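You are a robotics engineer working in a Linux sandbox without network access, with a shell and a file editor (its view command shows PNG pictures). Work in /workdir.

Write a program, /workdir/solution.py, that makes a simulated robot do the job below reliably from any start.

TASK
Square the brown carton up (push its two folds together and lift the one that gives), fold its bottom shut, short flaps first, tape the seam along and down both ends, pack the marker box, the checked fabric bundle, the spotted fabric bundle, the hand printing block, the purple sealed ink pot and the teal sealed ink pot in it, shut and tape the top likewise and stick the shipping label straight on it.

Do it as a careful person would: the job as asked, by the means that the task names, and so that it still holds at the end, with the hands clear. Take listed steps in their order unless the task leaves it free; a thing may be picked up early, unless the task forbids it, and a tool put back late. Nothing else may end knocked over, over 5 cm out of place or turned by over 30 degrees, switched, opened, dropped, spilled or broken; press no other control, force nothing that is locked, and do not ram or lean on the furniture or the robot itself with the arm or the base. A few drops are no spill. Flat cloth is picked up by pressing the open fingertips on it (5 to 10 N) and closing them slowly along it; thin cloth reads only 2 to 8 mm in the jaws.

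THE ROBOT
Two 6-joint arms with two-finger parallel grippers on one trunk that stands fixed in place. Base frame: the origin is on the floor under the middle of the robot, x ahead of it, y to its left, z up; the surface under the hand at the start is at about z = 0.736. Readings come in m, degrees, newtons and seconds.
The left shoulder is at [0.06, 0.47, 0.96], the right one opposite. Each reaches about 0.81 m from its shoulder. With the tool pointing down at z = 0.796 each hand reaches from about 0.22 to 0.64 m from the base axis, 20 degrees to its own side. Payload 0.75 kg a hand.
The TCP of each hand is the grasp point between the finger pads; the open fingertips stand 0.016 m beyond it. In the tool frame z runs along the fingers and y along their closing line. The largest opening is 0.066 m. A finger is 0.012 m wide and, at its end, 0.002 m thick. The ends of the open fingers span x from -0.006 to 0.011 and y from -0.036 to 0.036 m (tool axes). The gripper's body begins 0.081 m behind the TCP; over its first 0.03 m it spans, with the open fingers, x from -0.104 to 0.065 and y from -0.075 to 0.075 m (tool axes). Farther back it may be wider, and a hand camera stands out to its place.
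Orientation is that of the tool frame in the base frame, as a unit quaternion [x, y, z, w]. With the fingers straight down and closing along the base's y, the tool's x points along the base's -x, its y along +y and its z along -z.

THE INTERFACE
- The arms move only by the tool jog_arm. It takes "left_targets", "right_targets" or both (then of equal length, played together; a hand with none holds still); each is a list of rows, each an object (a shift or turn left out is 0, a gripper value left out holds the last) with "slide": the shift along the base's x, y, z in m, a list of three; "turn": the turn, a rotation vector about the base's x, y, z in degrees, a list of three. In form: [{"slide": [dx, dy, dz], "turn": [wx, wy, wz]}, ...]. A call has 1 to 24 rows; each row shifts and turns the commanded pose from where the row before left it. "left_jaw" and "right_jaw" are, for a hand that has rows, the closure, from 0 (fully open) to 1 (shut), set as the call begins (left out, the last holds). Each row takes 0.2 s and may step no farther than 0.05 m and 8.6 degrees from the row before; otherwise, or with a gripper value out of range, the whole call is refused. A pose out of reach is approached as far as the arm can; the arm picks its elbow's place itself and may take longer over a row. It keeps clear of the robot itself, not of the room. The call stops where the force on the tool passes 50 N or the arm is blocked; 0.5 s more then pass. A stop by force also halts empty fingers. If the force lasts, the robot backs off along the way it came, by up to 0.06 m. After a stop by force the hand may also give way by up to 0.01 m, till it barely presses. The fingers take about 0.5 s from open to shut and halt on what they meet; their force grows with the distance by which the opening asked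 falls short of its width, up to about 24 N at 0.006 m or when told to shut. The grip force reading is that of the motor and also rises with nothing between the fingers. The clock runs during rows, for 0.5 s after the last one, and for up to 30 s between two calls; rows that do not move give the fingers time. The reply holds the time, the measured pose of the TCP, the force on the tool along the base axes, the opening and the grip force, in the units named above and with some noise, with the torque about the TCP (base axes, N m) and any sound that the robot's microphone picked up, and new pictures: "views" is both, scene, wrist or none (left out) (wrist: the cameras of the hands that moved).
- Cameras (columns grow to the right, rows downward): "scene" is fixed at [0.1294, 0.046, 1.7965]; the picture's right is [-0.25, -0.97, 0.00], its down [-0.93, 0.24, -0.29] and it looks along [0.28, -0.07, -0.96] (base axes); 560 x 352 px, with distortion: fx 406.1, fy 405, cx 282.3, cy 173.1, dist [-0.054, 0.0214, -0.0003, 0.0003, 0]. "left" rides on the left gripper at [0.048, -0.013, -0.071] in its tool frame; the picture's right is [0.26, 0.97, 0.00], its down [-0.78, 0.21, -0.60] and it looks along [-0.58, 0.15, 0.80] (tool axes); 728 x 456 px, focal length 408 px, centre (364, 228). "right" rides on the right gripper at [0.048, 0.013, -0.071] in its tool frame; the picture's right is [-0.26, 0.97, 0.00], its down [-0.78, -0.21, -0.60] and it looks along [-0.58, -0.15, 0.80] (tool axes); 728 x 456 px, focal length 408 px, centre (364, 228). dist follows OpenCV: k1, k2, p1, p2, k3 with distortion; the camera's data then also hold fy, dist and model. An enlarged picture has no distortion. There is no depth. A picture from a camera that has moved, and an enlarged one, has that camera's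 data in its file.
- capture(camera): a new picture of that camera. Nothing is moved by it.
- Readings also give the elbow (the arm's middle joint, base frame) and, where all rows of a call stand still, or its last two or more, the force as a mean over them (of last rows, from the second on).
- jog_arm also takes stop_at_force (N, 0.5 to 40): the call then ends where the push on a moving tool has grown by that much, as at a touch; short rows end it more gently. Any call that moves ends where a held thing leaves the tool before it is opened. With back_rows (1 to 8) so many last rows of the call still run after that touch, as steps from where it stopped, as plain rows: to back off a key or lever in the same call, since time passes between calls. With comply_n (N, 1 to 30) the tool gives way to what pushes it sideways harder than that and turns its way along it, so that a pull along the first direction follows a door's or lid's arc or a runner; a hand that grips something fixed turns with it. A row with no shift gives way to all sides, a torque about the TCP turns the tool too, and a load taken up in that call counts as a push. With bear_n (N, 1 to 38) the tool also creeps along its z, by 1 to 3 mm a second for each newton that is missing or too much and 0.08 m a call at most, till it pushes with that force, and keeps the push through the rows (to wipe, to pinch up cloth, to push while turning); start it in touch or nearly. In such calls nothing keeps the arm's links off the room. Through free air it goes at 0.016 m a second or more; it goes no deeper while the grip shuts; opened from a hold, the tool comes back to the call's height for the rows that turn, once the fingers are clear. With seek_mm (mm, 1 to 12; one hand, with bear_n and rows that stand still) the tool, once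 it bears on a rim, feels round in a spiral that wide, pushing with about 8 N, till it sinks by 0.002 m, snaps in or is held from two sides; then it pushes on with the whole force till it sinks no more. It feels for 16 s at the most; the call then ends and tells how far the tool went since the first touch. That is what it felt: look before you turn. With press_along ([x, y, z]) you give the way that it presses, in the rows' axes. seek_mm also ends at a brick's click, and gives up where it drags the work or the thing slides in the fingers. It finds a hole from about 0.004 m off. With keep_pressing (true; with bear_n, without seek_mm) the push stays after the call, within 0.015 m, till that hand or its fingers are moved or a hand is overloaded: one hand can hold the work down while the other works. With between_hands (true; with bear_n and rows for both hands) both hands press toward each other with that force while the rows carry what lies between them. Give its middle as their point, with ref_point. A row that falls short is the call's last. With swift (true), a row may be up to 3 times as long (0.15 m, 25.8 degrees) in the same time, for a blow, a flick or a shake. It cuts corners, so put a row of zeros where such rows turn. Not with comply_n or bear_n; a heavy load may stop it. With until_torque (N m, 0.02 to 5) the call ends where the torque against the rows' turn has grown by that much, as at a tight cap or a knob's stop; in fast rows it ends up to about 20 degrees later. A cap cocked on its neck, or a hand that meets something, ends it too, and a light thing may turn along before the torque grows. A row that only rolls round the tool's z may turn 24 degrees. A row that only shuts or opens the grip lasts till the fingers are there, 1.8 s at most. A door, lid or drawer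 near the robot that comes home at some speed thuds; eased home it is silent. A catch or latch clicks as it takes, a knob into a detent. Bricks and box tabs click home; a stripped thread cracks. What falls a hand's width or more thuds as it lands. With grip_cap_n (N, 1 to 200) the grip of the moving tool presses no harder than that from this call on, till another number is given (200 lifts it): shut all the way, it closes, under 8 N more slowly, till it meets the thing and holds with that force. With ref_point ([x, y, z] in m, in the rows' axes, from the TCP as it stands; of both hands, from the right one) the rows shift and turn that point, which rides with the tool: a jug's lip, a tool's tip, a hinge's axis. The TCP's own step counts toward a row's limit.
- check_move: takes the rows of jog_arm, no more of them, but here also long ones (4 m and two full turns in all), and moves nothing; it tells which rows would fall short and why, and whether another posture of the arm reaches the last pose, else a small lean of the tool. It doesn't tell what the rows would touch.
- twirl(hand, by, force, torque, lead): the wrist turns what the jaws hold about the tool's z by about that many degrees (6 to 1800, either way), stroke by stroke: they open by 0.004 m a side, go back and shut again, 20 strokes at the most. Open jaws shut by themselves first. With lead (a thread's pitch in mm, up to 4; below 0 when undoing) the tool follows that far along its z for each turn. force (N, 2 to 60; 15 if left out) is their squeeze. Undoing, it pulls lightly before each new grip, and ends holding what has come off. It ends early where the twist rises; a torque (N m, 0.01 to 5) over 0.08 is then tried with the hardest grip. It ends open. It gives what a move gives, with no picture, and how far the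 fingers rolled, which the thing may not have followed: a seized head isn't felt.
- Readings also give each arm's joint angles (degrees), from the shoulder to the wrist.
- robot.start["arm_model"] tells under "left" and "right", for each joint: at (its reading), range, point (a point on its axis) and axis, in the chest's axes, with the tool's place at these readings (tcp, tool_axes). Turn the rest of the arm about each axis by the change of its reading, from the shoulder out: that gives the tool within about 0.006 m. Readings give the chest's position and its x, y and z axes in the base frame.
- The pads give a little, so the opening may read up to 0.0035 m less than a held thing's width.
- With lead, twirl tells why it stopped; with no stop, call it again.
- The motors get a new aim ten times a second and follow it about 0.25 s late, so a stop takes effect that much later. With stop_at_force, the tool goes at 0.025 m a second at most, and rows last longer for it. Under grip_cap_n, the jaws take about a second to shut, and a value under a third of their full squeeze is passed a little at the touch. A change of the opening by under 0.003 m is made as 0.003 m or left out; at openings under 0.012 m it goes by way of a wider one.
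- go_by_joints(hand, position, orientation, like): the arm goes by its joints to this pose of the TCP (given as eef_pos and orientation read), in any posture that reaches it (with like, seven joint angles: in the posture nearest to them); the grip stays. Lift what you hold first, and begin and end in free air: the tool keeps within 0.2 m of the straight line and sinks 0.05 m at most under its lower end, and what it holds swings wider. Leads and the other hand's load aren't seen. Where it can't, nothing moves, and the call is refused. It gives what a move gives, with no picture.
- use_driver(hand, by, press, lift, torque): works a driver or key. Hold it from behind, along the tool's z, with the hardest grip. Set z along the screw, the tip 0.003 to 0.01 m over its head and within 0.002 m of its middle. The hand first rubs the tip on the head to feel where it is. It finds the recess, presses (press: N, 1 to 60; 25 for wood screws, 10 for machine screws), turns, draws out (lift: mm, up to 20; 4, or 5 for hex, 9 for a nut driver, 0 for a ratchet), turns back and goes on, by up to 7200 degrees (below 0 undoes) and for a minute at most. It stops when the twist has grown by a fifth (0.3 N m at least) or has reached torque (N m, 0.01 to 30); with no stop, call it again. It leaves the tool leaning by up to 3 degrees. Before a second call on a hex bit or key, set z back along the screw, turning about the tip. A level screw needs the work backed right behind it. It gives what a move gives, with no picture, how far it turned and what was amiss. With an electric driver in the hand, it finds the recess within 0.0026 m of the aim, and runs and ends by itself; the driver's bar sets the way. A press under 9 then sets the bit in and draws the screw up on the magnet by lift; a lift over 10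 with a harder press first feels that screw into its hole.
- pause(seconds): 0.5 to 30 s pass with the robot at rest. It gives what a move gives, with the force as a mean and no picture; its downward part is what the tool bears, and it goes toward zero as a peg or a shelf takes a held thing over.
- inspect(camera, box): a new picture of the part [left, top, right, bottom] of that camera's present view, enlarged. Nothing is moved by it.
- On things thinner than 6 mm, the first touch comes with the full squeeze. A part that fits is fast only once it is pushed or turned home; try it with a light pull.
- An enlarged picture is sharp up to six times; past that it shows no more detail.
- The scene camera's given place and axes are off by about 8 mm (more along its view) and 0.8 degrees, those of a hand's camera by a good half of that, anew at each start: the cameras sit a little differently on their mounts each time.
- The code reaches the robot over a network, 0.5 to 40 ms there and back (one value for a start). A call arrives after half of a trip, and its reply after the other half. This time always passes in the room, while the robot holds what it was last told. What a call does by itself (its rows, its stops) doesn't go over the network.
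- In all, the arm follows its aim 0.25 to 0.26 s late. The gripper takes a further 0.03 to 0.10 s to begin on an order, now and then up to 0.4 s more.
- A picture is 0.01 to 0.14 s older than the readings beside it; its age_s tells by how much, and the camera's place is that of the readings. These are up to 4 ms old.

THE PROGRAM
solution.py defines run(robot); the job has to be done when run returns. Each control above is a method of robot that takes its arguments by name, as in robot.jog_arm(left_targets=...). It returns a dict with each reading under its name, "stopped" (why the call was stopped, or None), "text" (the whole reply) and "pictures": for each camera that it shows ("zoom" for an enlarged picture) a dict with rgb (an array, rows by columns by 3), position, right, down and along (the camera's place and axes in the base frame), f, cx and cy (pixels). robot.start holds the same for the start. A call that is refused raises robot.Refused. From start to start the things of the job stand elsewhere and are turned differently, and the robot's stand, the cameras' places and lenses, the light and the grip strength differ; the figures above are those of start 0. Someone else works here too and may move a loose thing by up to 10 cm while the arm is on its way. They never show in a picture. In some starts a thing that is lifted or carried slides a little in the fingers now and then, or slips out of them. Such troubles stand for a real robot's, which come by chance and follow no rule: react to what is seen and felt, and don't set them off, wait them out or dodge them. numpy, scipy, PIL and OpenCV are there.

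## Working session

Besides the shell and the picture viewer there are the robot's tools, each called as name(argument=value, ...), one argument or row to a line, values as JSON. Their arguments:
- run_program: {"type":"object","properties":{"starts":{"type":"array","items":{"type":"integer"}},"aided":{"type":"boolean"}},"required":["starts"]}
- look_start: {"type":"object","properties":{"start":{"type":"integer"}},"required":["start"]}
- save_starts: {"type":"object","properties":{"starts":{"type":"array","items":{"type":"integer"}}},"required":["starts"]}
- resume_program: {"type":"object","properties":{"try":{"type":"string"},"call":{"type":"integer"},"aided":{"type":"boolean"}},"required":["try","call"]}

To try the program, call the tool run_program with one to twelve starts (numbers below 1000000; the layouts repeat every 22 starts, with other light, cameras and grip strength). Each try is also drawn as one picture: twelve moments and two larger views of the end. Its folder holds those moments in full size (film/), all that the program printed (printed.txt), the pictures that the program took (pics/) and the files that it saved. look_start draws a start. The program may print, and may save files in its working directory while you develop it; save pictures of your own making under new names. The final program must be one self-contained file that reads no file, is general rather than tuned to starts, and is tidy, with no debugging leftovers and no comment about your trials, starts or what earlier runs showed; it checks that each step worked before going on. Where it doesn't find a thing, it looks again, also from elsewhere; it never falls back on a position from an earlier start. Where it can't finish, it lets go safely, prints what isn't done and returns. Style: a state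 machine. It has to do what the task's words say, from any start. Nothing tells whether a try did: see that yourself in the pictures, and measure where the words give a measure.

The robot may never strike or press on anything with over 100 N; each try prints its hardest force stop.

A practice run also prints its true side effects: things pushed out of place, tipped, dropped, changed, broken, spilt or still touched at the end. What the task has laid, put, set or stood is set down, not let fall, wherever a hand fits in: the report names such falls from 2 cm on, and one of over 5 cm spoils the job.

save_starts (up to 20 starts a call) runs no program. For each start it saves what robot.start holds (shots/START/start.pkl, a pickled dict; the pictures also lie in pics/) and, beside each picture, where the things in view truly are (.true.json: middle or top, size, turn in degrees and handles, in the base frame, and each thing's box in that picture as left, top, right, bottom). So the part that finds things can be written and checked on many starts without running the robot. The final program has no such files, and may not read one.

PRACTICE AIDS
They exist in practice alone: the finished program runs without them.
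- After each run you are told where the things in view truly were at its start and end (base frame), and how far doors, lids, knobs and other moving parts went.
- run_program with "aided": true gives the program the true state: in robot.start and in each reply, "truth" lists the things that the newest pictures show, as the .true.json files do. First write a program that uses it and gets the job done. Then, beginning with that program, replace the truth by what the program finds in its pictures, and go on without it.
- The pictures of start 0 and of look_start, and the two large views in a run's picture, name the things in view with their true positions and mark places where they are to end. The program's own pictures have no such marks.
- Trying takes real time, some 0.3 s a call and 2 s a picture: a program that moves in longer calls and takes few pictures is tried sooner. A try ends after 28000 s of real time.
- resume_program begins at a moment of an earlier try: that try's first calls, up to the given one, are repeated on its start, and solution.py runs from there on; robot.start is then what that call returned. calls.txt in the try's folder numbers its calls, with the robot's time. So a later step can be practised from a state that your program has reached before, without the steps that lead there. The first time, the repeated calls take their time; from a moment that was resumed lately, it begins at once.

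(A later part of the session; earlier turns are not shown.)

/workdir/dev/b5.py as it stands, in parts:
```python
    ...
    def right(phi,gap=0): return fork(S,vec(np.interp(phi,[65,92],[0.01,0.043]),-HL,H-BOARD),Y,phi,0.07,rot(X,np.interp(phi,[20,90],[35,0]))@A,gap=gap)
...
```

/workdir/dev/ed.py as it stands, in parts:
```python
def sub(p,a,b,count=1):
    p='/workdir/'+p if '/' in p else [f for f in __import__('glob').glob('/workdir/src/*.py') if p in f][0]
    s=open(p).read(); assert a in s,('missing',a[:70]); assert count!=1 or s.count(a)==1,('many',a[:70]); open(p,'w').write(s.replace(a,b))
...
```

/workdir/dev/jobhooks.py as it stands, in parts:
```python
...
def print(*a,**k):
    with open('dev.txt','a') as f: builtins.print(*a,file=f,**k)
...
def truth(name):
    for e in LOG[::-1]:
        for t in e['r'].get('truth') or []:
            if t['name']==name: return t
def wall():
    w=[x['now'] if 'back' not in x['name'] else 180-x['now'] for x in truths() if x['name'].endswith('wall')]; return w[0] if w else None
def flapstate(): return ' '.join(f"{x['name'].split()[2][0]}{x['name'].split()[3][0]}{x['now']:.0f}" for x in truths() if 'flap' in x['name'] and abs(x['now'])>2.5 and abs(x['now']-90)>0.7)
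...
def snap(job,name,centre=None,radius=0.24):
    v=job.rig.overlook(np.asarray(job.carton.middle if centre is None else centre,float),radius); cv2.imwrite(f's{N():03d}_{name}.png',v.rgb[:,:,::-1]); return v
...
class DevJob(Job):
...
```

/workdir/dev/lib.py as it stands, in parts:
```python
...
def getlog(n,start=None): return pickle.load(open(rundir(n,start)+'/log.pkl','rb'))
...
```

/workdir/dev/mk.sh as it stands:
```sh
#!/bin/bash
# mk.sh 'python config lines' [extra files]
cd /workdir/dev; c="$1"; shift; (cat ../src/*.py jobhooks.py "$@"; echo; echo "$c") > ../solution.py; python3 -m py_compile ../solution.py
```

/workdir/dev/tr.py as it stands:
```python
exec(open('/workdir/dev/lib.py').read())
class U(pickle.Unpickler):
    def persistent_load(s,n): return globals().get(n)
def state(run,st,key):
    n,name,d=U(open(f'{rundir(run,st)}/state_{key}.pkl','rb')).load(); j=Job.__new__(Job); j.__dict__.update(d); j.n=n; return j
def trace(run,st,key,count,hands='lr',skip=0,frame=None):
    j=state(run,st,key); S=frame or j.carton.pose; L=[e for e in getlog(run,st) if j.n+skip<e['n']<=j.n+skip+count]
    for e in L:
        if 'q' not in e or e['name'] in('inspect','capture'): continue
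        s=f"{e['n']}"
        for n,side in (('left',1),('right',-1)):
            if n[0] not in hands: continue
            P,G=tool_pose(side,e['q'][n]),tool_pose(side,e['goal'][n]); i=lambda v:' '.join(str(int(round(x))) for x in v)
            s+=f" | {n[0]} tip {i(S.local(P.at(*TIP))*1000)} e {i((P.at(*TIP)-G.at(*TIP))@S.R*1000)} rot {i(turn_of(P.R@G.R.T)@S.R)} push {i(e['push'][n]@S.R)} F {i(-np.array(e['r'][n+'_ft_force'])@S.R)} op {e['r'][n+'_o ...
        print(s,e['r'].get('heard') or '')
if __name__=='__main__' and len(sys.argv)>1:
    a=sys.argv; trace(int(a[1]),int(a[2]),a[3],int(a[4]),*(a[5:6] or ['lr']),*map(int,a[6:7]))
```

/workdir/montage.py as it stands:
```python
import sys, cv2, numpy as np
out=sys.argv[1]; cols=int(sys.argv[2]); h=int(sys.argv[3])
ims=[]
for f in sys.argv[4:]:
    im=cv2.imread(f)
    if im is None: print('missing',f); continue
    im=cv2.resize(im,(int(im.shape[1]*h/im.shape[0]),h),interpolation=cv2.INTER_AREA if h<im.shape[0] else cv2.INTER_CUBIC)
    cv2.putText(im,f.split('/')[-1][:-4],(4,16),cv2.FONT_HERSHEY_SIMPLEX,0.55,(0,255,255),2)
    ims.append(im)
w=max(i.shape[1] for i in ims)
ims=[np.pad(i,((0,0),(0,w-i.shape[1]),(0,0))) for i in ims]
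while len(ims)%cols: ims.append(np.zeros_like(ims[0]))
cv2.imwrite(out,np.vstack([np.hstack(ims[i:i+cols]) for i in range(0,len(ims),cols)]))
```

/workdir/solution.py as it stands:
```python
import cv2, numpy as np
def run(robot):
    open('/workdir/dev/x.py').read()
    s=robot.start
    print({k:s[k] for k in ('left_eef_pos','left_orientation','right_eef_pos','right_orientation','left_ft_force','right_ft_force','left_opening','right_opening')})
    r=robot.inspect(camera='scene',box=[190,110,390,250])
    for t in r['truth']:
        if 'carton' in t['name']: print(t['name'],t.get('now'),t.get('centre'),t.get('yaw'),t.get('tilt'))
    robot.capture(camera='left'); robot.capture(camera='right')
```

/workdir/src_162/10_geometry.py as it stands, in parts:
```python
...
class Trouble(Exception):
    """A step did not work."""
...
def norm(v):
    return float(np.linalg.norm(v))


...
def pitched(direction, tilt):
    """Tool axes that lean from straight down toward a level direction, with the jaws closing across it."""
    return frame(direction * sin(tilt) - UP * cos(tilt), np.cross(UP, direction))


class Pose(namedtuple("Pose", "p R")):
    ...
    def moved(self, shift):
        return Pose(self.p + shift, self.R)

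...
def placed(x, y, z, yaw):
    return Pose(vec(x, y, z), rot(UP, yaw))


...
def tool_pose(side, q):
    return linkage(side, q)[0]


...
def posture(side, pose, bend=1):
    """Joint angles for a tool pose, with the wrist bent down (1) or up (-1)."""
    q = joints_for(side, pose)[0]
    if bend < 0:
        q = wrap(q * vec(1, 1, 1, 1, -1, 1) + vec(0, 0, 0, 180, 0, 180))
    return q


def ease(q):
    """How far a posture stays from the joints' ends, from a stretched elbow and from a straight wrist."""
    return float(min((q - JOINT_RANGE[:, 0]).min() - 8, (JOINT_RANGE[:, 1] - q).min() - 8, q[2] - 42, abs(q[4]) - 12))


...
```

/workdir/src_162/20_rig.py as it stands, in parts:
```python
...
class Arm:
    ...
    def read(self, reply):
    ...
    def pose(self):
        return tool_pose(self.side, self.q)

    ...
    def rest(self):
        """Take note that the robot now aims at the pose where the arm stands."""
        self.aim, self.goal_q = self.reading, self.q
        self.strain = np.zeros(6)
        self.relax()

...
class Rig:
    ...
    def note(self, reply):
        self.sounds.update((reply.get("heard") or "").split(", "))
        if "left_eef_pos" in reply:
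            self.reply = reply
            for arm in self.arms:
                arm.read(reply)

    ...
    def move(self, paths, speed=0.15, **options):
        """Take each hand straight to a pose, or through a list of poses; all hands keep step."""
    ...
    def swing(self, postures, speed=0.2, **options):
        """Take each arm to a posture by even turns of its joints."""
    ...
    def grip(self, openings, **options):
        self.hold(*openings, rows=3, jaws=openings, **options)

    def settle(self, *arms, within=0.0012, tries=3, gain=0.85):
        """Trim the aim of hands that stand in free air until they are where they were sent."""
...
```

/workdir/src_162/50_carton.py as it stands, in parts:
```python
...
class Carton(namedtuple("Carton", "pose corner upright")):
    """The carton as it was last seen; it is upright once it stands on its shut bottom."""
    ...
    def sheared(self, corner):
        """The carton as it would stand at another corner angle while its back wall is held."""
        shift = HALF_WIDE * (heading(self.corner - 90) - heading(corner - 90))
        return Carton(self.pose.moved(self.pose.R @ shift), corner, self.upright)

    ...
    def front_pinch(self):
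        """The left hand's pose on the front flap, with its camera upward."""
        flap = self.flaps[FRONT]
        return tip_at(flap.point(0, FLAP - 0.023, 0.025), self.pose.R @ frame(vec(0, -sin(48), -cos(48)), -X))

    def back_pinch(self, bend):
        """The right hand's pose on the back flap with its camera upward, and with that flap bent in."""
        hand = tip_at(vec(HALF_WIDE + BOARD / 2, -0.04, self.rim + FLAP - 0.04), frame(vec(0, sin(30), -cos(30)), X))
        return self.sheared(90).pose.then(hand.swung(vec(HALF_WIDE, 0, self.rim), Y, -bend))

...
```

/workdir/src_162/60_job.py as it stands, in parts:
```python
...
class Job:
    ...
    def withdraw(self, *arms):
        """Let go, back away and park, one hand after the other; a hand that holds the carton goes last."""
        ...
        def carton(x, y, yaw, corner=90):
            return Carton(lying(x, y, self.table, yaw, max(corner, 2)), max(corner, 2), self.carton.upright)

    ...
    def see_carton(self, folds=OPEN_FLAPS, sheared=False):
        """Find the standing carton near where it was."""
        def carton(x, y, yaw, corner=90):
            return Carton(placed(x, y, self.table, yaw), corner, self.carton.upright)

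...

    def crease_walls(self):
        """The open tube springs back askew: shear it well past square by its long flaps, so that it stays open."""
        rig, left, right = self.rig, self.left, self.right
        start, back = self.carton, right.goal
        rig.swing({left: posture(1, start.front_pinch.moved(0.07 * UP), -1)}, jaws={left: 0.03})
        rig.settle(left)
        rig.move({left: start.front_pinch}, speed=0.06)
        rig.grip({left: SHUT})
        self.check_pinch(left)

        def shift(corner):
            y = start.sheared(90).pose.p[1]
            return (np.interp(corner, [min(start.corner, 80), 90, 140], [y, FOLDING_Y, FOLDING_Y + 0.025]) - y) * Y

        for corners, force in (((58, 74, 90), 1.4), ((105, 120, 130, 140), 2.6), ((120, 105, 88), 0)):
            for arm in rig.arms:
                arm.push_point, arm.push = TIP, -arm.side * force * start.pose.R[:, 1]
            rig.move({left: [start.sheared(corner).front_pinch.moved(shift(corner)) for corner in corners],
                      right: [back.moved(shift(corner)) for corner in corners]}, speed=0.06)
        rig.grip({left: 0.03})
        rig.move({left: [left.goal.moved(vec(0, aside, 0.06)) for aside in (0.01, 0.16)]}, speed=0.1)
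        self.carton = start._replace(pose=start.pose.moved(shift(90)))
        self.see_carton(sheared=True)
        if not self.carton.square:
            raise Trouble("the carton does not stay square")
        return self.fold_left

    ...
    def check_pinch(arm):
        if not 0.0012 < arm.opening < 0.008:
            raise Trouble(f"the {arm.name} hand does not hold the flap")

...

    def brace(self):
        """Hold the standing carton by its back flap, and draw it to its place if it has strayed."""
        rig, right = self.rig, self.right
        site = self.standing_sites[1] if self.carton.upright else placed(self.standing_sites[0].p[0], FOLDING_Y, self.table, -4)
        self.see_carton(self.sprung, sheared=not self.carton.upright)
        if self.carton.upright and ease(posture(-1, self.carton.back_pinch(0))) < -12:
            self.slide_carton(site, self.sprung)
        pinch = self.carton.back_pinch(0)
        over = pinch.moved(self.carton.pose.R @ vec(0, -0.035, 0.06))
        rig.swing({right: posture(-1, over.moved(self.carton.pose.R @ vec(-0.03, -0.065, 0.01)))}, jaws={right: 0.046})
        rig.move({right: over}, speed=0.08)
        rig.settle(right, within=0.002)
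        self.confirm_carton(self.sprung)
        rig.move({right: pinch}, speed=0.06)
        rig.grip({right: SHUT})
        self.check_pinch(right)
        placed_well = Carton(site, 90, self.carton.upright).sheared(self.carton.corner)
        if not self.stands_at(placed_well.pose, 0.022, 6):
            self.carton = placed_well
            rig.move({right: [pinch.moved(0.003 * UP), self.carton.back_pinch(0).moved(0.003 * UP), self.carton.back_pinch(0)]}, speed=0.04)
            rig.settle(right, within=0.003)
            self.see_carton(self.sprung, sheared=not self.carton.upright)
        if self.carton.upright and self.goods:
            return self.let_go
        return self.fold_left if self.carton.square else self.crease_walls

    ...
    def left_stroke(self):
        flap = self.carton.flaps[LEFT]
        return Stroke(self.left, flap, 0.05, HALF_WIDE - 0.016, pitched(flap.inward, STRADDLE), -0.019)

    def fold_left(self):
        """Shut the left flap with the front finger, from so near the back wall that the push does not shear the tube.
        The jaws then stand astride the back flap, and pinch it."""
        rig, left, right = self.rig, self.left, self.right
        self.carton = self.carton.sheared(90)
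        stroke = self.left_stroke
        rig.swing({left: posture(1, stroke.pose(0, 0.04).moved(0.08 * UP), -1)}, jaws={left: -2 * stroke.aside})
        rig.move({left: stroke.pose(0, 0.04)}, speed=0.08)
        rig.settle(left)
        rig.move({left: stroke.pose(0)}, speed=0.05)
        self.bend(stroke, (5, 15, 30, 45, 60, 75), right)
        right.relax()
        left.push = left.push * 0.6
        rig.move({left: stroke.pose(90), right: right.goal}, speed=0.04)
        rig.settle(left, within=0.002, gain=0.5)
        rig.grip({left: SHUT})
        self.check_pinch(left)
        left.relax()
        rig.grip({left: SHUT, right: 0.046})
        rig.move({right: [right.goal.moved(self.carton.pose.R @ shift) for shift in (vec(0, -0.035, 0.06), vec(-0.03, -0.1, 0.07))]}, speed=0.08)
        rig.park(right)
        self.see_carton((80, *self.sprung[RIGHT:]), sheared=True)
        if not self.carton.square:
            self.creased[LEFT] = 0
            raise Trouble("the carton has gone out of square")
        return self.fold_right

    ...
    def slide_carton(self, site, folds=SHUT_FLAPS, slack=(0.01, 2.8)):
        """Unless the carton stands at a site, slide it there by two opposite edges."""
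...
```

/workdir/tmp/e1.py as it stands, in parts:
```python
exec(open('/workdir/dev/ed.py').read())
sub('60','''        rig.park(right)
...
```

resume_program(
  try="163_start100",
  call=131,
  aided=true,
)

```text
start 100: the program ran to its end; ended at 192 s after 3 calls; force stops 0; side effects: kit carton back bottom is still touched; picture: runs/167_start100/film.png
truly, at the start (base frame, m): brown carton middle [0.443, 0.05, 0.737], turned -95.0 degrees; marker box middle [0.66, 0.323, 0.745], turned -117.0 degrees; brown carton inside top [0.399, 0.054, 0.823], turned -95.0 degrees; checked fabric bundle middle [0.37, 0.404, 0.751], turned -99.0 degrees; spotted fabric bundle middle [0.518, 0.383, 0.751], turned -104.0 degrees; hand printing block middle [0.563, 0.268, 0.756], turned -95.0 degrees; sealed ink pot middle [0.333, 0.282, 0.755], turned -96.0 degrees; sealed ink pot middle [0.442, 0.253, 0.755], turned -49.0 degrees; shipping label middle [0.4, -0.496, 0.81], turned -99.0 degrees; brown carton back bottom flap middle [0.335, -0.111, 0.746], turned to 0.0 degrees (shut 90.0, open 0.0); brown carton front bottom flap middle [0.35, 0.058, 0.737], turned to 0.0 degrees (shut 90.0, open 0.0); brown carton back wall middle [0.428, -0.119, 0.746], turned to 178.0 degrees (shut 90.0, open 0.0); brown carton left bottom flap middle [0.357, 0.093, 0.744], turned to 0.0 degrees (shut 90.0, open 0.0); brown carton left wall middle [0.446, 0.085, 0.744], turned to 2.0 degrees (shut 90.0, open 0.0); brown carton back top flap middle [0.521, -0.128, 0.746], turned to 0.0 degrees (shut 90.0, open 0.0); tissue paper pack middle [0.565, 0.552, 0.75], turned -88.0 degrees
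truly, at the end (base frame, m): brown carton middle [0.305, -0.016, 0.871], turned -93.0 degrees; marker box middle [0.66, 0.323, 0.745], turned -117.0 degrees; brown carton inside top [0.392, -0.021, 0.916], turned -93.0 degrees; checked fabric bundle middle [0.37, 0.404, 0.751], turned -99.0 degrees; spotted fabric bundle middle [0.518, 0.383, 0.751], turned -104.0 degrees; hand printing block middle [0.563, 0.268, 0.756], turned -95.0 degrees; sealed ink pot middle [0.333, 0.282, 0.755], turned -96.0 degrees; sealed ink pot middle [0.442, 0.253, 0.755], turned -49.0 degrees; shipping label middle [0.4, -0.496, 0.81], turned -99.0 degrees; brown carton back bottom flap middle [0.477, -0.05, 0.965], turned to -1.5 degrees (shut 90.0, open 0.0); brown carton left bottom flap middle [0.398, 0.089, 0.961], turned to 0.2 degrees (shut 90.0, open 0.0); brown carton right bottom flap middle [0.382, -0.155, 0.961], turned to -0.4 degrees (shut 90.0, open 0.0); brown carton back wall middle [0.475, -0.05, 0.871], turned to 98.0 degrees (shut 90.0, open 0.0); brown carton left wall middle [0.398, 0.089, 0.871], turned to 82.0 degrees (shut 90.0, open 0.0); brown carton right wall middle [0.383, -0.155, 0.871], turned to 82.0 degrees (shut 90.0, open 0.0); brown carton front bottom flap middle [0.305, -0.016, 0.965], turned to -0.2 degrees (shut 90.0, open 0.0)
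truly, parts that move: brown carton back bottom flap turns from 90 (shut) to 0 (open) degrees: 0 at the start, -9 to 0 on the way, -1.5 at the end; brown carton front bottom flap turns from 90 (shut) to 0 (open) degrees: 0 at the start, -1 to 0.7 on the way, -0.2 at the end; brown carton back wall turns from 90 (shut) to 0 (open) degrees: 178 at the start, 45 to 178 on the way, 98 at the end; brown carton left bottom flap turns from 90 (shut) to 0 (open) degrees: 0 at the start, 0 to 0.2 on the way, 0.2 at the end; brown carton left wall turns from 90 (shut) to 0 (open) degrees: 2 at the start, 2 to 135 on the way, 82 at the end; brown carton back top flap turns from 90 (shut) to 0 (open) degrees: 0 at the start, -0.4 to 0 on the way, -0 at the end; brown carton front top flap turns from 90 (shut) to 0 (open) degrees: 0 at the start, 0 to 1.9 on the way, 1.1 at the end; brown carton left top flap turns from 90 (shut) to 0 (open) degrees: 0 at the start, -1.1 to 0.1 on the way, -1.1 at the end
{'left_eef_pos': [0.5083, 0.1371, 1.002], 'left_orientation': [0.591, 0.621, -0.365, 0.362], 'right_eef_pos': [0.4733, -0.0918, 0.986], 'right_orientation': [0.702, 0.661, 0.186, -0.186], 'left_ft_force': [2.6, -1.1, 3.5], 'right_ft_force': [15.1, 11.2, 1.5], 'left_opening': 0.0384, 'right_opening': 0.0032}
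brown carton None [0.305, -0.016, 0.871] -93.0 90
brown carton inside None None -93.0 None
brown carton back bottom flap -1.5 [0.477, -0.05, 0.965] None None
brown carton left bottom flap 0.2 [0.398, 0.089, 0.961] None None
brown carton right bottom flap -0.4 [0.382, -0.155, 0.961] None None
brown carton back wall 98.0 [0.475, -0.05, 0.871] None None
brown carton left wall 82.0 [0.398, 0.089, 0.871] None None
brown carton right wall 82.0 [0.383, -0.155, 0.871] None None
brown carton front bottom flap -0.2 [0.305, -0.016, 0.965] None None
```

resume_program(
  try="163_start100",
  call=134,
  aided=true,
)

```text
start 100: the program ran to its end; ended at 195 s after 3 calls; force stops 0; side effects: kit carton left bottom is still touched; kit carton back bottom is still touched; picture: runs/168_start100/film.png
truly, at the start (base frame, m): brown carton middle [0.443, 0.05, 0.737], turned -95.0 degrees; marker box middle [0.66, 0.323, 0.745], turned -117.0 degrees; brown carton inside top [0.399, 0.054, 0.823], turned -95.0 degrees; checked fabric bundle middle [0.37, 0.404, 0.751], turned -99.0 degrees; spotted fabric bundle middle [0.518, 0.383, 0.751], turned -104.0 degrees; hand printing block middle [0.563, 0.268, 0.756], turned -95.0 degrees; sealed ink pot middle [0.333, 0.282, 0.755], turned -96.0 degrees; sealed ink pot middle [0.442, 0.253, 0.755], turned -49.0 degrees; shipping label middle [0.4, -0.496, 0.81], turned -99.0 degrees; brown carton back bottom flap middle [0.335, -0.111, 0.746], turned to 0.0 degrees (shut 90.0, open 0.0); brown carton front bottom flap middle [0.35, 0.058, 0.737], turned to 0.0 degrees (shut 90.0, open 0.0); brown carton back wall middle [0.428, -0.119, 0.746], turned to 178.0 degrees (shut 90.0, open 0.0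); brown carton left bottom flap middle [0.357, 0.093, 0.744], turned to 0.0 degrees (shut 90.0, open 0.0); brown carton left wall middle [0.446, 0.085, 0.744], turned to 2.0 degrees (shut 90.0, open 0.0); brown carton back top flap middle [0.521, -0.128, 0.746], turned to 0.0 degrees (shut 90.0, open 0.0); tissue paper pack middle [0.565, 0.552, 0.75], turned -88.0 degrees
truly, at the end (base frame, m): brown carton middle [0.302, -0.029, 0.871], turned -90.0 degrees; marker box middle [0.66, 0.323, 0.745], turned -117.0 degrees; brown carton inside top [0.389, -0.028, 0.916], turned -90.0 degrees; checked fabric bundle middle [0.37, 0.404, 0.751], turned -99.0 degrees; spotted fabric bundle middle [0.518, 0.383, 0.751], turned -104.0 degrees; hand printing block middle [0.563, 0.268, 0.756], turned -95.0 degrees; sealed ink pot middle [0.333, 0.282, 0.755], turned -96.0 degrees; sealed ink pot middle [0.442, 0.253, 0.755], turned -49.0 degrees; shipping label middle [0.4, -0.496, 0.81], turned -99.0 degrees; brown carton back bottom flap middle [0.476, -0.051, 0.965], turned to -1.6 degrees (shut 90.0, open 0.0); brown carton left bottom flap middle [0.387, 0.071, 0.96], turned to 14.1 degrees (shut 90.0, open 0.0); brown carton right bottom flap middle [0.388, -0.162, 0.961], turned to -0.4 degrees (shut 90.0, open 0.0); brown carton back wall middle [0.474, -0.051, 0.871], turned to 98.0 degrees (shut 90.0, open 0.0); brown carton left wall middle [0.388, 0.082, 0.871], turned to 82.0 degrees (shut 90.0, open 0.0); brown carton right wall middle [0.388, -0.162, 0.871], turned to 82.0 degrees (shut 90.0, open 0.0); brown carton front bottom flap middle [0.302, -0.028, 0.965], turned to -0.2 degrees (shut 90.0, open 0.0)
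truly, parts that move: brown carton back bottom flap turns from 90 (shut) to 0 (open) degrees: 0 at the start, -1.6 to 0 on the way, -1.6 at the end; brown carton front bottom flap turns from 90 (shut) to 0 (open) degrees: 0 at the start, -0.2 to 0 on the way, -0.2 at the end; brown carton back wall turns from 90 (shut) to 0 (open) degrees: 178 at the start, 98 to 178 on the way, 98 at the end; brown carton left bottom flap turns from 90 (shut) to 0 (open) degrees: 0 at the start, 0 to 14.1 on the way, 14.1 at the end; brown carton left wall turns from 90 (shut) to 0 (open) degrees: 2 at the start, 2 to 82 on the way, 82 at the end; brown carton back top flap turns from 90 (shut) to 0 (open) degrees: 0 at the start, 0 to 0 on the way, 0 at the end; brown carton right bottom flap turns from 90 (shut) to 0 (open) degrees: -0.4 at the start, -0.4 to -0.4 on the way, -0.4 at the end; brown carton right wall turns from 90 (shut) to 0 (open) degrees: 82 at the start, 82 to 82 on the way, 82 at the end
{'left_eef_pos': [0.5084, 0.0858, 1.0008], 'left_orientation': [0.587, 0.625, -0.368, 0.36], 'right_eef_pos': [0.4745, -0.0931, 0.986], 'right_orientation': [0.704, 0.659, 0.19, -0.184], 'left_ft_force': [-9.3, 10.5, 1.1], 'right_ft_force': [10.0, 3.2, -0.8], 'left_opening': 0.0383, 'right_opening': 0.0036}
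brown carton None [0.302, -0.029, 0.871] -90.0 90
brown carton inside None None -90.0 None
brown carton back bottom flap -1.6 [0.476, -0.051, 0.965] None None
brown carton left bottom flap 14.1 [0.387, 0.071, 0.96] None None
brown carton right bottom flap -0.4 [0.388, -0.162, 0.961] None None
brown carton back wall 98.0 [0.474, -0.051, 0.871] None None
brown carton left wall 82.0 [0.388, 0.082, 0.871] None None
brown carton right wall 82.0 [0.388, -0.162, 0.871] None None
brown carton front bottom flap -0.2 [0.302, -0.028, 0.965] None None
```

```bash
cd /workdir; ls runs/168_start100/pics | tail; python3 montage.py tmp/m.png 2 330 $(for r in 168 165 166; do ls runs/${r}_start100/pics/*zoom.png | tail -1;  ls runs/${r}_start100/pics/*left.png | tail -1; done)
```

```text
162_zoom.json
162_zoom.png
163_left.json
163_left.png
164_right.json
164_right.png
```

View /workdir/tmp/m.png

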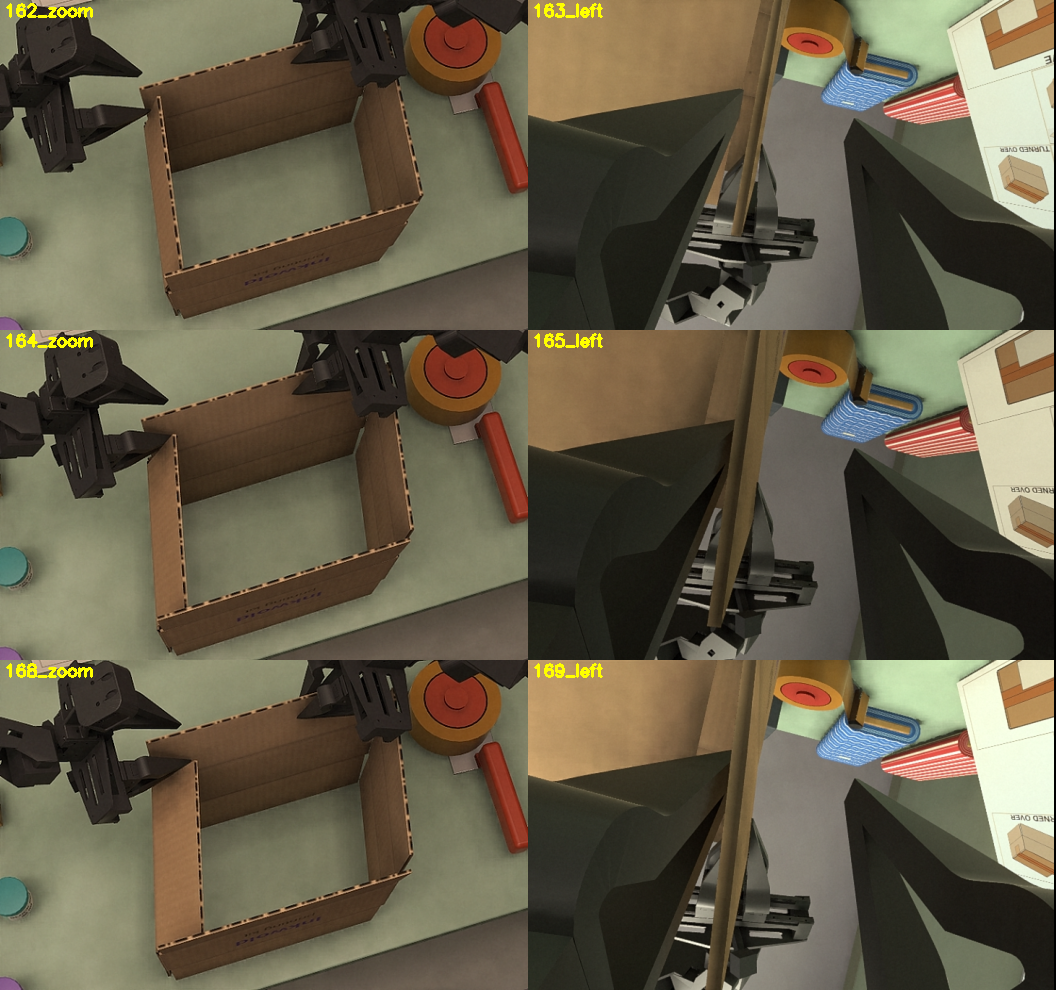

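```bash
cd /workdir; cat dev/ed.py; python3 - <<'E'
exec(open('/workdir/dev/ed.py').read())
sub('60','''HALF_WIDE - 0.016, pitched(flap.inward, STRADDLE), -0.019)''','''HALF_WIDE - 0.024, pitched(flap.inward, STRADDLE), -0.027)''')
sub('60','''        rig.move({left: stroke.pose(90), right: right.goal}, speed=0.04)
''','''        rig.move({left: stroke.pose(90), right: right.goal}, speed=0.04)
        if left.lag()[2] < -0.012:
            self.creased[LEFT] /= 2
            raise Trouble("the left flap does not shut")
''')
sub('60','''        rig.swing({left: posture(1, start.front_pinch.moved(0.07 * UP), -1)}, jaws={left: 0.03})
        rig.settle(left)
        rig.move({left: start.front_pinch}, speed=0.06)
        rig.grip({left: SHUT})
        self.check_pinch(left)
''','''        self.pinch_front_flap()
''')
sub('60','''    def crease_walls(self):
''','''    def pinch_front_flap(self):
        rig, left, pinch = self.rig, self.left, self.carton.front_pinch
        rig.swing({left: posture(1, pinch.moved(0.07 * UP), -1)}, jaws={left: 0.03})
        rig.settle(left)
        rig.move({left: pinch}, speed=0.06)
        rig.grip({left: SHUT})
        self.check_pinch(left)

    def crease_walls(self):
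''')
sub('60','''        if self.carton.upright and ease(posture(-1, self.carton.back_pinch(0))) < -12:
            self.slide_carton(site, self.sprung)
''','''        if ease(posture(-1, self.carton.back_pinch(0))) < -12:
            (self.slide_carton if self.carton.upright else self.draw_tube)(site, self.sprung)
''')
sub('60','''    def brace(self):
''','''    def draw_tube(self, site, folds):
        """Draw the open tube to a site by its front flap; between two hands it would fold up."""
        self.pinch_front_flap()
        self.carton = Carton(site, 90, False).sheared(self.carton.corner)
        self.rig.move({self.left: self.carton.front_pinch}, speed=0.04)
        self.withdraw(self.left)
        self.see_carton(folds, sheared=True)

    def brace(self):
''')
E
diff -r src src_162 | head -70
cat > tmp/lg.py <<'E'
exec(open('/workdir/dev/cv.py').read())
import glob,re
out=[]
for f in sorted(glob.glob('/workdir/runs/1[56]*_start*/dev.txt')):
    run,st=map(int,re.findall(r'(\d+)_start(\d+)',f)[0])
    if run not in (151,152,161,162): continue
    L=getlog(run,st)
    for n in re.findall(r'== (\d+) fold_left',open(f).read()):
        n=int(n); E=[e for e in L if n<e['n']<n+25 and 'q' in e]
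        for a,b in zip(E,E[1:]):
            if norm(a['push']['right'])>0 and norm(b['push']['right'])==0:
                out.append(round(1000*(tool_pose(1,b['goal']['left']).at(*TIP)-tool_pose(1,b['q']['left']).at(*TIP))[2])); break
print(sorted(out))
E
python3 tmp/lg.py
```

```text
def sub(p,a,b,count=1):
    p='/workdir/'+p if '/' in p else [f for f in __import__('glob').glob('/workdir/src/*.py') if p in f][0]
    s=open(p).read(); assert a in s,('missing',a[:70]); assert count!=1 or s.count(a)==1,('many',a[:70]); open(p,'w').write(s.replace(a,b))
def span(p,a,b,new):
    p='/workdir/'+p if '/' in p else [f for f in __import__('glob').glob('/workdir/src/*.py') if p in f][0]
    s=open(p).read(); i=s.index(a); j=s.index(b,i) if b else len(s); open(p,'w').write(s[:i]+new+s[j:])
diff -r src/60_job.py src_162/60_job.py
407,414d406
<     def pinch_front_flap(self):
<         rig, left, pinch = self.rig, self.left, self.carton.front_pinch
<         rig.swing({left: posture(1, pinch.moved(0.07 * UP), -1)}, jaws={left: 0.03})
<         rig.settle(left)
<         rig.move({left: pinch}, speed=0.06)
<         rig.grip({left: SHUT})
<         self.check_pinch(left)
< 
419c411,415
<         self.pinch_front_flap()
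---
>         rig.swing({left: posture(1, start.front_pinch.moved(0.07 * UP), -1)}, jaws={left: 0.03})
>         rig.settle(left)
>         rig.move({left: start.front_pinch}, speed=0.06)
>         rig.grip({left: SHUT})
>         self.check_pinch(left)
502,509d497
<     def draw_tube(self, site, folds):
<         """Draw the open tube to a site by its front flap; between two hands it would fold up."""
<         self.pinch_front_flap()
<         self.carton = Carton(site, 90, False).sheared(self.carton.corner)
<         self.rig.move({self.left: self.carton.front_pinch}, speed=0.04)
<         self.withdraw(self.left)
<         self.see_carton(folds, sheared=True)
< 
515,516c503,504
<         if ease(posture(-1, self.carton.back_pinch(0))) < -12:
<             (self.slide_carton if self.carton.upright else self.draw_tube)(site, self.sprung)
---
>         if self.carton.upright and ease(posture(-1, self.carton.back_pinch(0))) < -12:
>             self.slide_carton(site, self.sprung)
539c527
<         return Stroke(self.left, flap, 0.05, HALF_WIDE - 0.024, pitched(flap.inward, STRADDLE), -0.027)
---
>         return Stroke(self.left, flap, 0.05, HALF_WIDE - 0.016, pitched(flap.inward, STRADDLE), -0.019)
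555,557d542
<         if left.lag()[2] < -0.012:
<             self.creased[LEFT] /= 2
<             raise Trouble("the left flap does not shut")
[-3, -3, -2, -2, -2, -2, -2, -2, -2, -1, -1, -1, -1, -1, -1, -1, -1, -1, -1, -1, -1, -1, -1, -1, 0, 0, 0, 0, 0, 0, 0, 0, 0, 0, 0, 0, 0, 0, 0, 0, 1, 1, 1, 1, 1, 1, 1, 1, 1, 1, 1, 1, 1, 1, 1, 1, 2, 2, 2, 2, 2, 2, 2, 2, 2, 2, 2, 2, 3, 3, 3, 3, 3, 3, 3, 3, 3, 4, 4, 4, 4, 4, 4, 4, 5, 5, 5, 5, 6, 6, 6, 7]
```

```bash
cd /workdir; python3 - <<'E'
exec(open('/workdir/dev/ed.py').read())
sub('60','if left.lag()[2] < -0.012:','if left.lag()[2] < -0.009:')
E
cat > dev/x.py <<'E'
_bend=Job.bend
def bend(self,stroke,folds,brace=None):
    if stroke.flap.index!=LEFT: return _bend(self,stroke,folds,brace)
    s=''
    for f in folds:
        _bend(self,stroke,(f,),brace)
        if f in (15,45,75):
            snap(self,f'b{f}'); t=truth('brown carton'); s+=f" | {flapstate()} w{wall()} y{t['yaw']+90-self.carton.pose.yaw:.0f}"
    print('   bend',s)
DevJob.bend=bend
def patch(j):
    j.rig.note(ROBOT.start)
    for a in j.rig.arms: a.rest()
    j.creased[LEFT]=38; j.mishaps=1
    if j.right.opening>0.01: j.right.jaw=j.right.opening
    j.left.jaw=j.left.opening; j.carton=j.carton.sheared(90)
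    if ROBOT.start['clock']>220: j.carton=Carton(placed(0.52,0.1,j.table,20),85,False)
E
dev/mk.sh "SNAPS=('fold_left','brace','review_flaps'); STOP='carry_over'; RESUME=('164_start100','fold_left','review_flaps')" x.py
```

```text
(no output)
```

resume_program(
  try="163_start100",
  call=139,
  aided=true,
)

```text
start 100: the program ran to its end; ended at 313 s after 72 calls; force stops 0; side effects: kit carton back is still touched; kit carton back bottom is still touched; kit carton left is still touched; kit carton left bottom is still touched; picture: runs/169_start100/film.png
truly, at the start (base frame, m): brown carton middle [0.443, 0.05, 0.737], turned -95.0 degrees; marker box middle [0.66, 0.323, 0.745], turned -117.0 degrees; brown carton inside top [0.399, 0.054, 0.823], turned -95.0 degrees; checked fabric bundle middle [0.37, 0.404, 0.751], turned -99.0 degrees; spotted fabric bundle middle [0.518, 0.383, 0.751], turned -104.0 degrees; hand printing block middle [0.563, 0.268, 0.756], turned -95.0 degrees; sealed ink pot middle [0.333, 0.282, 0.755], turned -96.0 degrees; sealed ink pot middle [0.442, 0.253, 0.755], turned -49.0 degrees; shipping label middle [0.4, -0.496, 0.81], turned -99.0 degrees; brown carton back bottom flap middle [0.335, -0.111, 0.746], turned to 0.0 degrees (shut 90.0, open 0.0); brown carton front bottom flap middle [0.35, 0.058, 0.737], turned to 0.0 degrees (shut 90.0, open 0.0); brown carton back wall middle [0.428, -0.119, 0.746], turned to 178.0 degrees (shut 90.0, open 0.0); brown carton left bottom flap middle [0.357, 0.093, 0.744], turned to 0.0 degrees (shut 90.0, open 0.0); brown carton left wall middle [0.446, 0.085, 0.744], turned to 2.0 degrees (shut 90.0, open 0.0); brown carton back top flap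 middle [0.521, -0.128, 0.746], turned to 0.0 degrees (shut 90.0, open 0.0); tissue paper pack middle [0.565, 0.552, 0.75], turned -88.0 degrees
truly, at the end (base frame, m): brown carton middle [0.314, -0.031, 0.875], turned -93.0 degrees; marker box middle [0.66, 0.323, 0.745], turned -117.0 degrees; brown carton inside top [0.401, -0.035, 0.919], turned -93.0 degrees; checked fabric bundle middle [0.37, 0.404, 0.751], turned -99.0 degrees; spotted fabric bundle middle [0.518, 0.383, 0.751], turned -104.0 degrees; hand printing block middle [0.563, 0.268, 0.756], turned -95.0 degrees; sealed ink pot middle [0.333, 0.282, 0.755], turned -96.0 degrees; sealed ink pot middle [0.442, 0.253, 0.755], turned -49.0 degrees; shipping label middle [0.4, -0.496, 0.81], turned -99.0 degrees; brown carton back bottom flap middle [0.459, -0.038, 0.958], turned to 40.5 degrees (shut 90.0, open 0.0); brown carton left bottom flap middle [0.404, 0.043, 0.92], turned to 88.6 degrees (shut 90.0, open 0.0); brown carton back wall middle [0.487, -0.042, 0.875], turned to 90.6 degrees (shut 90.0, open 0.0); brown carton left wall middle [0.407, 0.085, 0.871], turned to 89.4 degrees (shut 90.0, open 0.0); brown carton right bottom flap middle [0.397, -0.114, 0.926], turned to 87.0 degrees (shut 90.0, open 0.0); brown carton back top flap middle [0.487, -0.045, 0.781], turned to 0.6 degrees (shut 90.0, open 0.0); brown carton front bottom flap middle [0.313, -0.029, 0.969], turned to -0.8 degrees (shut 90.0, open 0.0)
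truly, parts that move: brown carton back bottom flap turns from 90 (shut) to 0 (open) degrees: 0 at the start, -5.9 to 40.5 on the way, 40.5 at the end; brown carton front bottom flap turns from 90 (shut) to 0 (open) degrees: 0 at the start, -7.4 to 1.7 on the way, -0.8 at the end; brown carton back wall turns from 90 (shut) to 0 (open) degrees: 178 at the start, 45 to 178 on the way, 90.6 at the end; brown carton left bottom flap turns from 90 (shut) to 0 (open) degrees: 0 at the start, 0 to 95.6 on the way, 88.6 at the end; brown carton left wall turns from 90 (shut) to 0 (open) degrees: 2 at the start, 2 to 135 on the way, 89.4 at the end; brown carton back top flap turns from 90 (shut) to 0 (open) degrees: 0 at the start, -2 to 2.1 on the way, 0.6 at the end; brown carton right bottom flap turns from 90 (shut) to 0 (open) degrees: -0.4 at the start, -0.4 to 94.8 on the way, 87 at the end; brown carton right wall turns from 90 (shut) to 0 (open) degrees: 77.3 at the start, 70.5 to 135 on the way, 89.4 at the end
```

resume_program(
  try="163_start100",
  call=156,
  aided=true,
)

```text
start 100: the program ran to its end; ended at 322 s after 62 calls; force stops 0; side effects: kit carton back is still touched; kit carton back bottom is still touched; kit carton left is still touched; kit carton left bottom is still touched; picture: runs/170_start100/film.png
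truly, at the start (base frame, m): brown carton middle [0.443, 0.05, 0.737], turned -95.0 degrees; marker box middle [0.66, 0.323, 0.745], turned -117.0 degrees; brown carton inside top [0.399, 0.054, 0.823], turned -95.0 degrees; checked fabric bundle middle [0.37, 0.404, 0.751], turned -99.0 degrees; spotted fabric bundle middle [0.518, 0.383, 0.751], turned -104.0 degrees; hand printing block middle [0.563, 0.268, 0.756], turned -95.0 degrees; sealed ink pot middle [0.333, 0.282, 0.755], turned -96.0 degrees; sealed ink pot middle [0.442, 0.253, 0.755], turned -49.0 degrees; shipping label middle [0.4, -0.496, 0.81], turned -99.0 degrees; brown carton back bottom flap middle [0.335, -0.111, 0.746], turned to 0.0 degrees (shut 90.0, open 0.0); brown carton front bottom flap middle [0.35, 0.058, 0.737], turned to 0.0 degrees (shut 90.0, open 0.0); brown carton back wall middle [0.428, -0.119, 0.746], turned to 178.0 degrees (shut 90.0, open 0.0); brown carton left bottom flap middle [0.357, 0.093, 0.744], turned to 0.0 degrees (shut 90.0, open 0.0); brown carton left wall middle [0.446, 0.085, 0.744], turned to 2.0 degrees (shut 90.0, open 0.0); brown carton back top flap middle [0.521, -0.128, 0.746], turned to 0.0 degrees (shut 90.0, open 0.0); tissue paper pack middle [0.565, 0.552, 0.75], turned -88.0 degrees
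truly, at the end (base frame, m): brown carton middle [0.312, -0.017, 0.874], turned -94.0 degrees; marker box middle [0.66, 0.323, 0.745], turned -117.0 degrees; brown carton inside top [0.399, -0.022, 0.919], turned -94.0 degrees; checked fabric bundle middle [0.37, 0.404, 0.751], turned -99.0 degrees; spotted fabric bundle middle [0.518, 0.383, 0.751], turned -104.0 degrees; hand printing block middle [0.563, 0.268, 0.756], turned -95.0 degrees; sealed ink pot middle [0.333, 0.282, 0.755], turned -96.0 degrees; sealed ink pot middle [0.442, 0.253, 0.755], turned -49.0 degrees; shipping label middle [0.4, -0.496, 0.81], turned -99.0 degrees; brown carton left bottom flap middle [0.403, 0.055, 0.92], turned to 88.6 degrees (shut 90.0, open 0.0); brown carton back bottom flap middle [0.456, -0.028, 0.957], turned to 41.7 degrees (shut 90.0, open 0.0); brown carton back wall middle [0.485, -0.032, 0.874], turned to 91.2 degrees (shut 90.0, open 0.0); brown carton left wall middle [0.407, 0.097, 0.871], turned to 88.8 degrees (shut 90.0, open 0.0); brown carton right bottom flap middle [0.394, -0.102, 0.925], turned to 87.9 degrees (shut 90.0, open 0.0); brown carton back top flap middle [0.484, -0.035, 0.781], turned to 0.5 degrees (shut 90.0, open 0.0); brown carton right wall middle [0.39, -0.146, 0.878], turned to 88.8 degrees (shut 90.0, open 0.0)
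truly, parts that move: brown carton back bottom flap turns from 90 (shut) to 0 (open) degrees: 0 at the start, -7 to 41.7 on the way, 41.7 at the end; brown carton front bottom flap turns from 90 (shut) to 0 (open) degrees: 0 at the start, -12.3 to 0 on the way, -1.4 at the end; brown carton back wall turns from 90 (shut) to 0 (open) degrees: 178 at the start, 91 to 178 on the way, 91.2 at the end; brown carton left bottom flap turns from 90 (shut) to 0 (open) degrees: 0 at the start, 0 to 94.7 on the way, 88.6 at the end; brown carton left wall turns from 90 (shut) to 0 (open) degrees: 2 at the start, 2 to 89 on the way, 88.8 at the end; brown carton back top flap turns from 90 (shut) to 0 (open) degrees: 0 at the start, -1.6 to 4 on the way, 0.5 at the end; brown carton right bottom flap turns from 90 (shut) to 0 (open) degrees: -0.4 at the start, -0.4 to 93.1 on the way, 87.9 at the end; brown carton right wall turns from 90 (shut) to 0 (open) degrees: 77.3 at the start, 74 to 89 on the way, 88.8 at the end
```

```bash
cd /workdir; for r in 169 170; do cut -c1-170 runs/${r}_start100/dev.txt; done
```

```text
== 132 review_flaps t=200 k=1.10
       
== 147 brace t=224 k=1.10
      card 0.89 hid 0.00 table 0.066   148  seen [ 0.398 -0.007] -4 th 71/None err [-3. -2. -1.] -0.9 t90 
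    cc [-0.1 -0.   0. ]
      site off 12 0
       lb13
== 155 crease_walls1 t=234 k=1.10
      card 0.83 hid 0.13 table 0.036   169  seen [ 0.391 -0.043] -3 th 85/88 err [-3. -1. -1.] -0.3 t90 lb11
== 169 fold_left t=264 k=1.10
   bend  | lb19 w87.5 y-1 | lb52 w93.5 y0 | lb89 w92.1 y0
      card 0.92 hid 0.09 table 0.025   191  seen [ 0.391 -0.046] -5 th 92/92 err [-4.  0. -2.] -0.5 t90 lb88
       lb88
== 192 fold_right t=291 k=0.92
== 204 carry_over t=313 k=1.07
end 204
== 132 review_flaps t=227 k=1.10
       lb22
== 135 brace t=228 k=1.10
      card 0.94 hid 0.00 table 0.029   136  seen [0.542 0.1  ] 30 th 78/None err [-1. -1. -1.] -0.5 t90 lb22
      card 0.93 hid 0.00 table 0.038   152  seen [ 0.391 -0.023] -4 th 81/None err [-3. -1. -1.] -0.8 t90 
    cc [-0.1  0.1  0.1]
      site off 9 0
       lb22
== 158 fold_left t=270 k=1.10
   bend  | lb22 w81.4 y1 | lb55 w86.7 y1 | lb85 w89.0 y1
      card 0.91 hid 0.09 table 0.035   181  seen [ 0.391 -0.029] -5 th 88/88 err [-4. -0. -1.] -0.9 t90 lb83
       lb83
== 182 fold_right t=299 k=0.87
== 194 carry_over t=322 k=1.01
end 194
```

```bash
cd /workdir; dev/mk.sh "SNAPS=('fold_right',); STOP='carry_over'" x.py; tail -2 solution.py; grep -n "left.lag()\[2\] < -0.009" solution.py
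```

```text
SNAPS=('fold_right',); STOP='carry_over'
1770:        if left.lag()[2] < -0.009:
```

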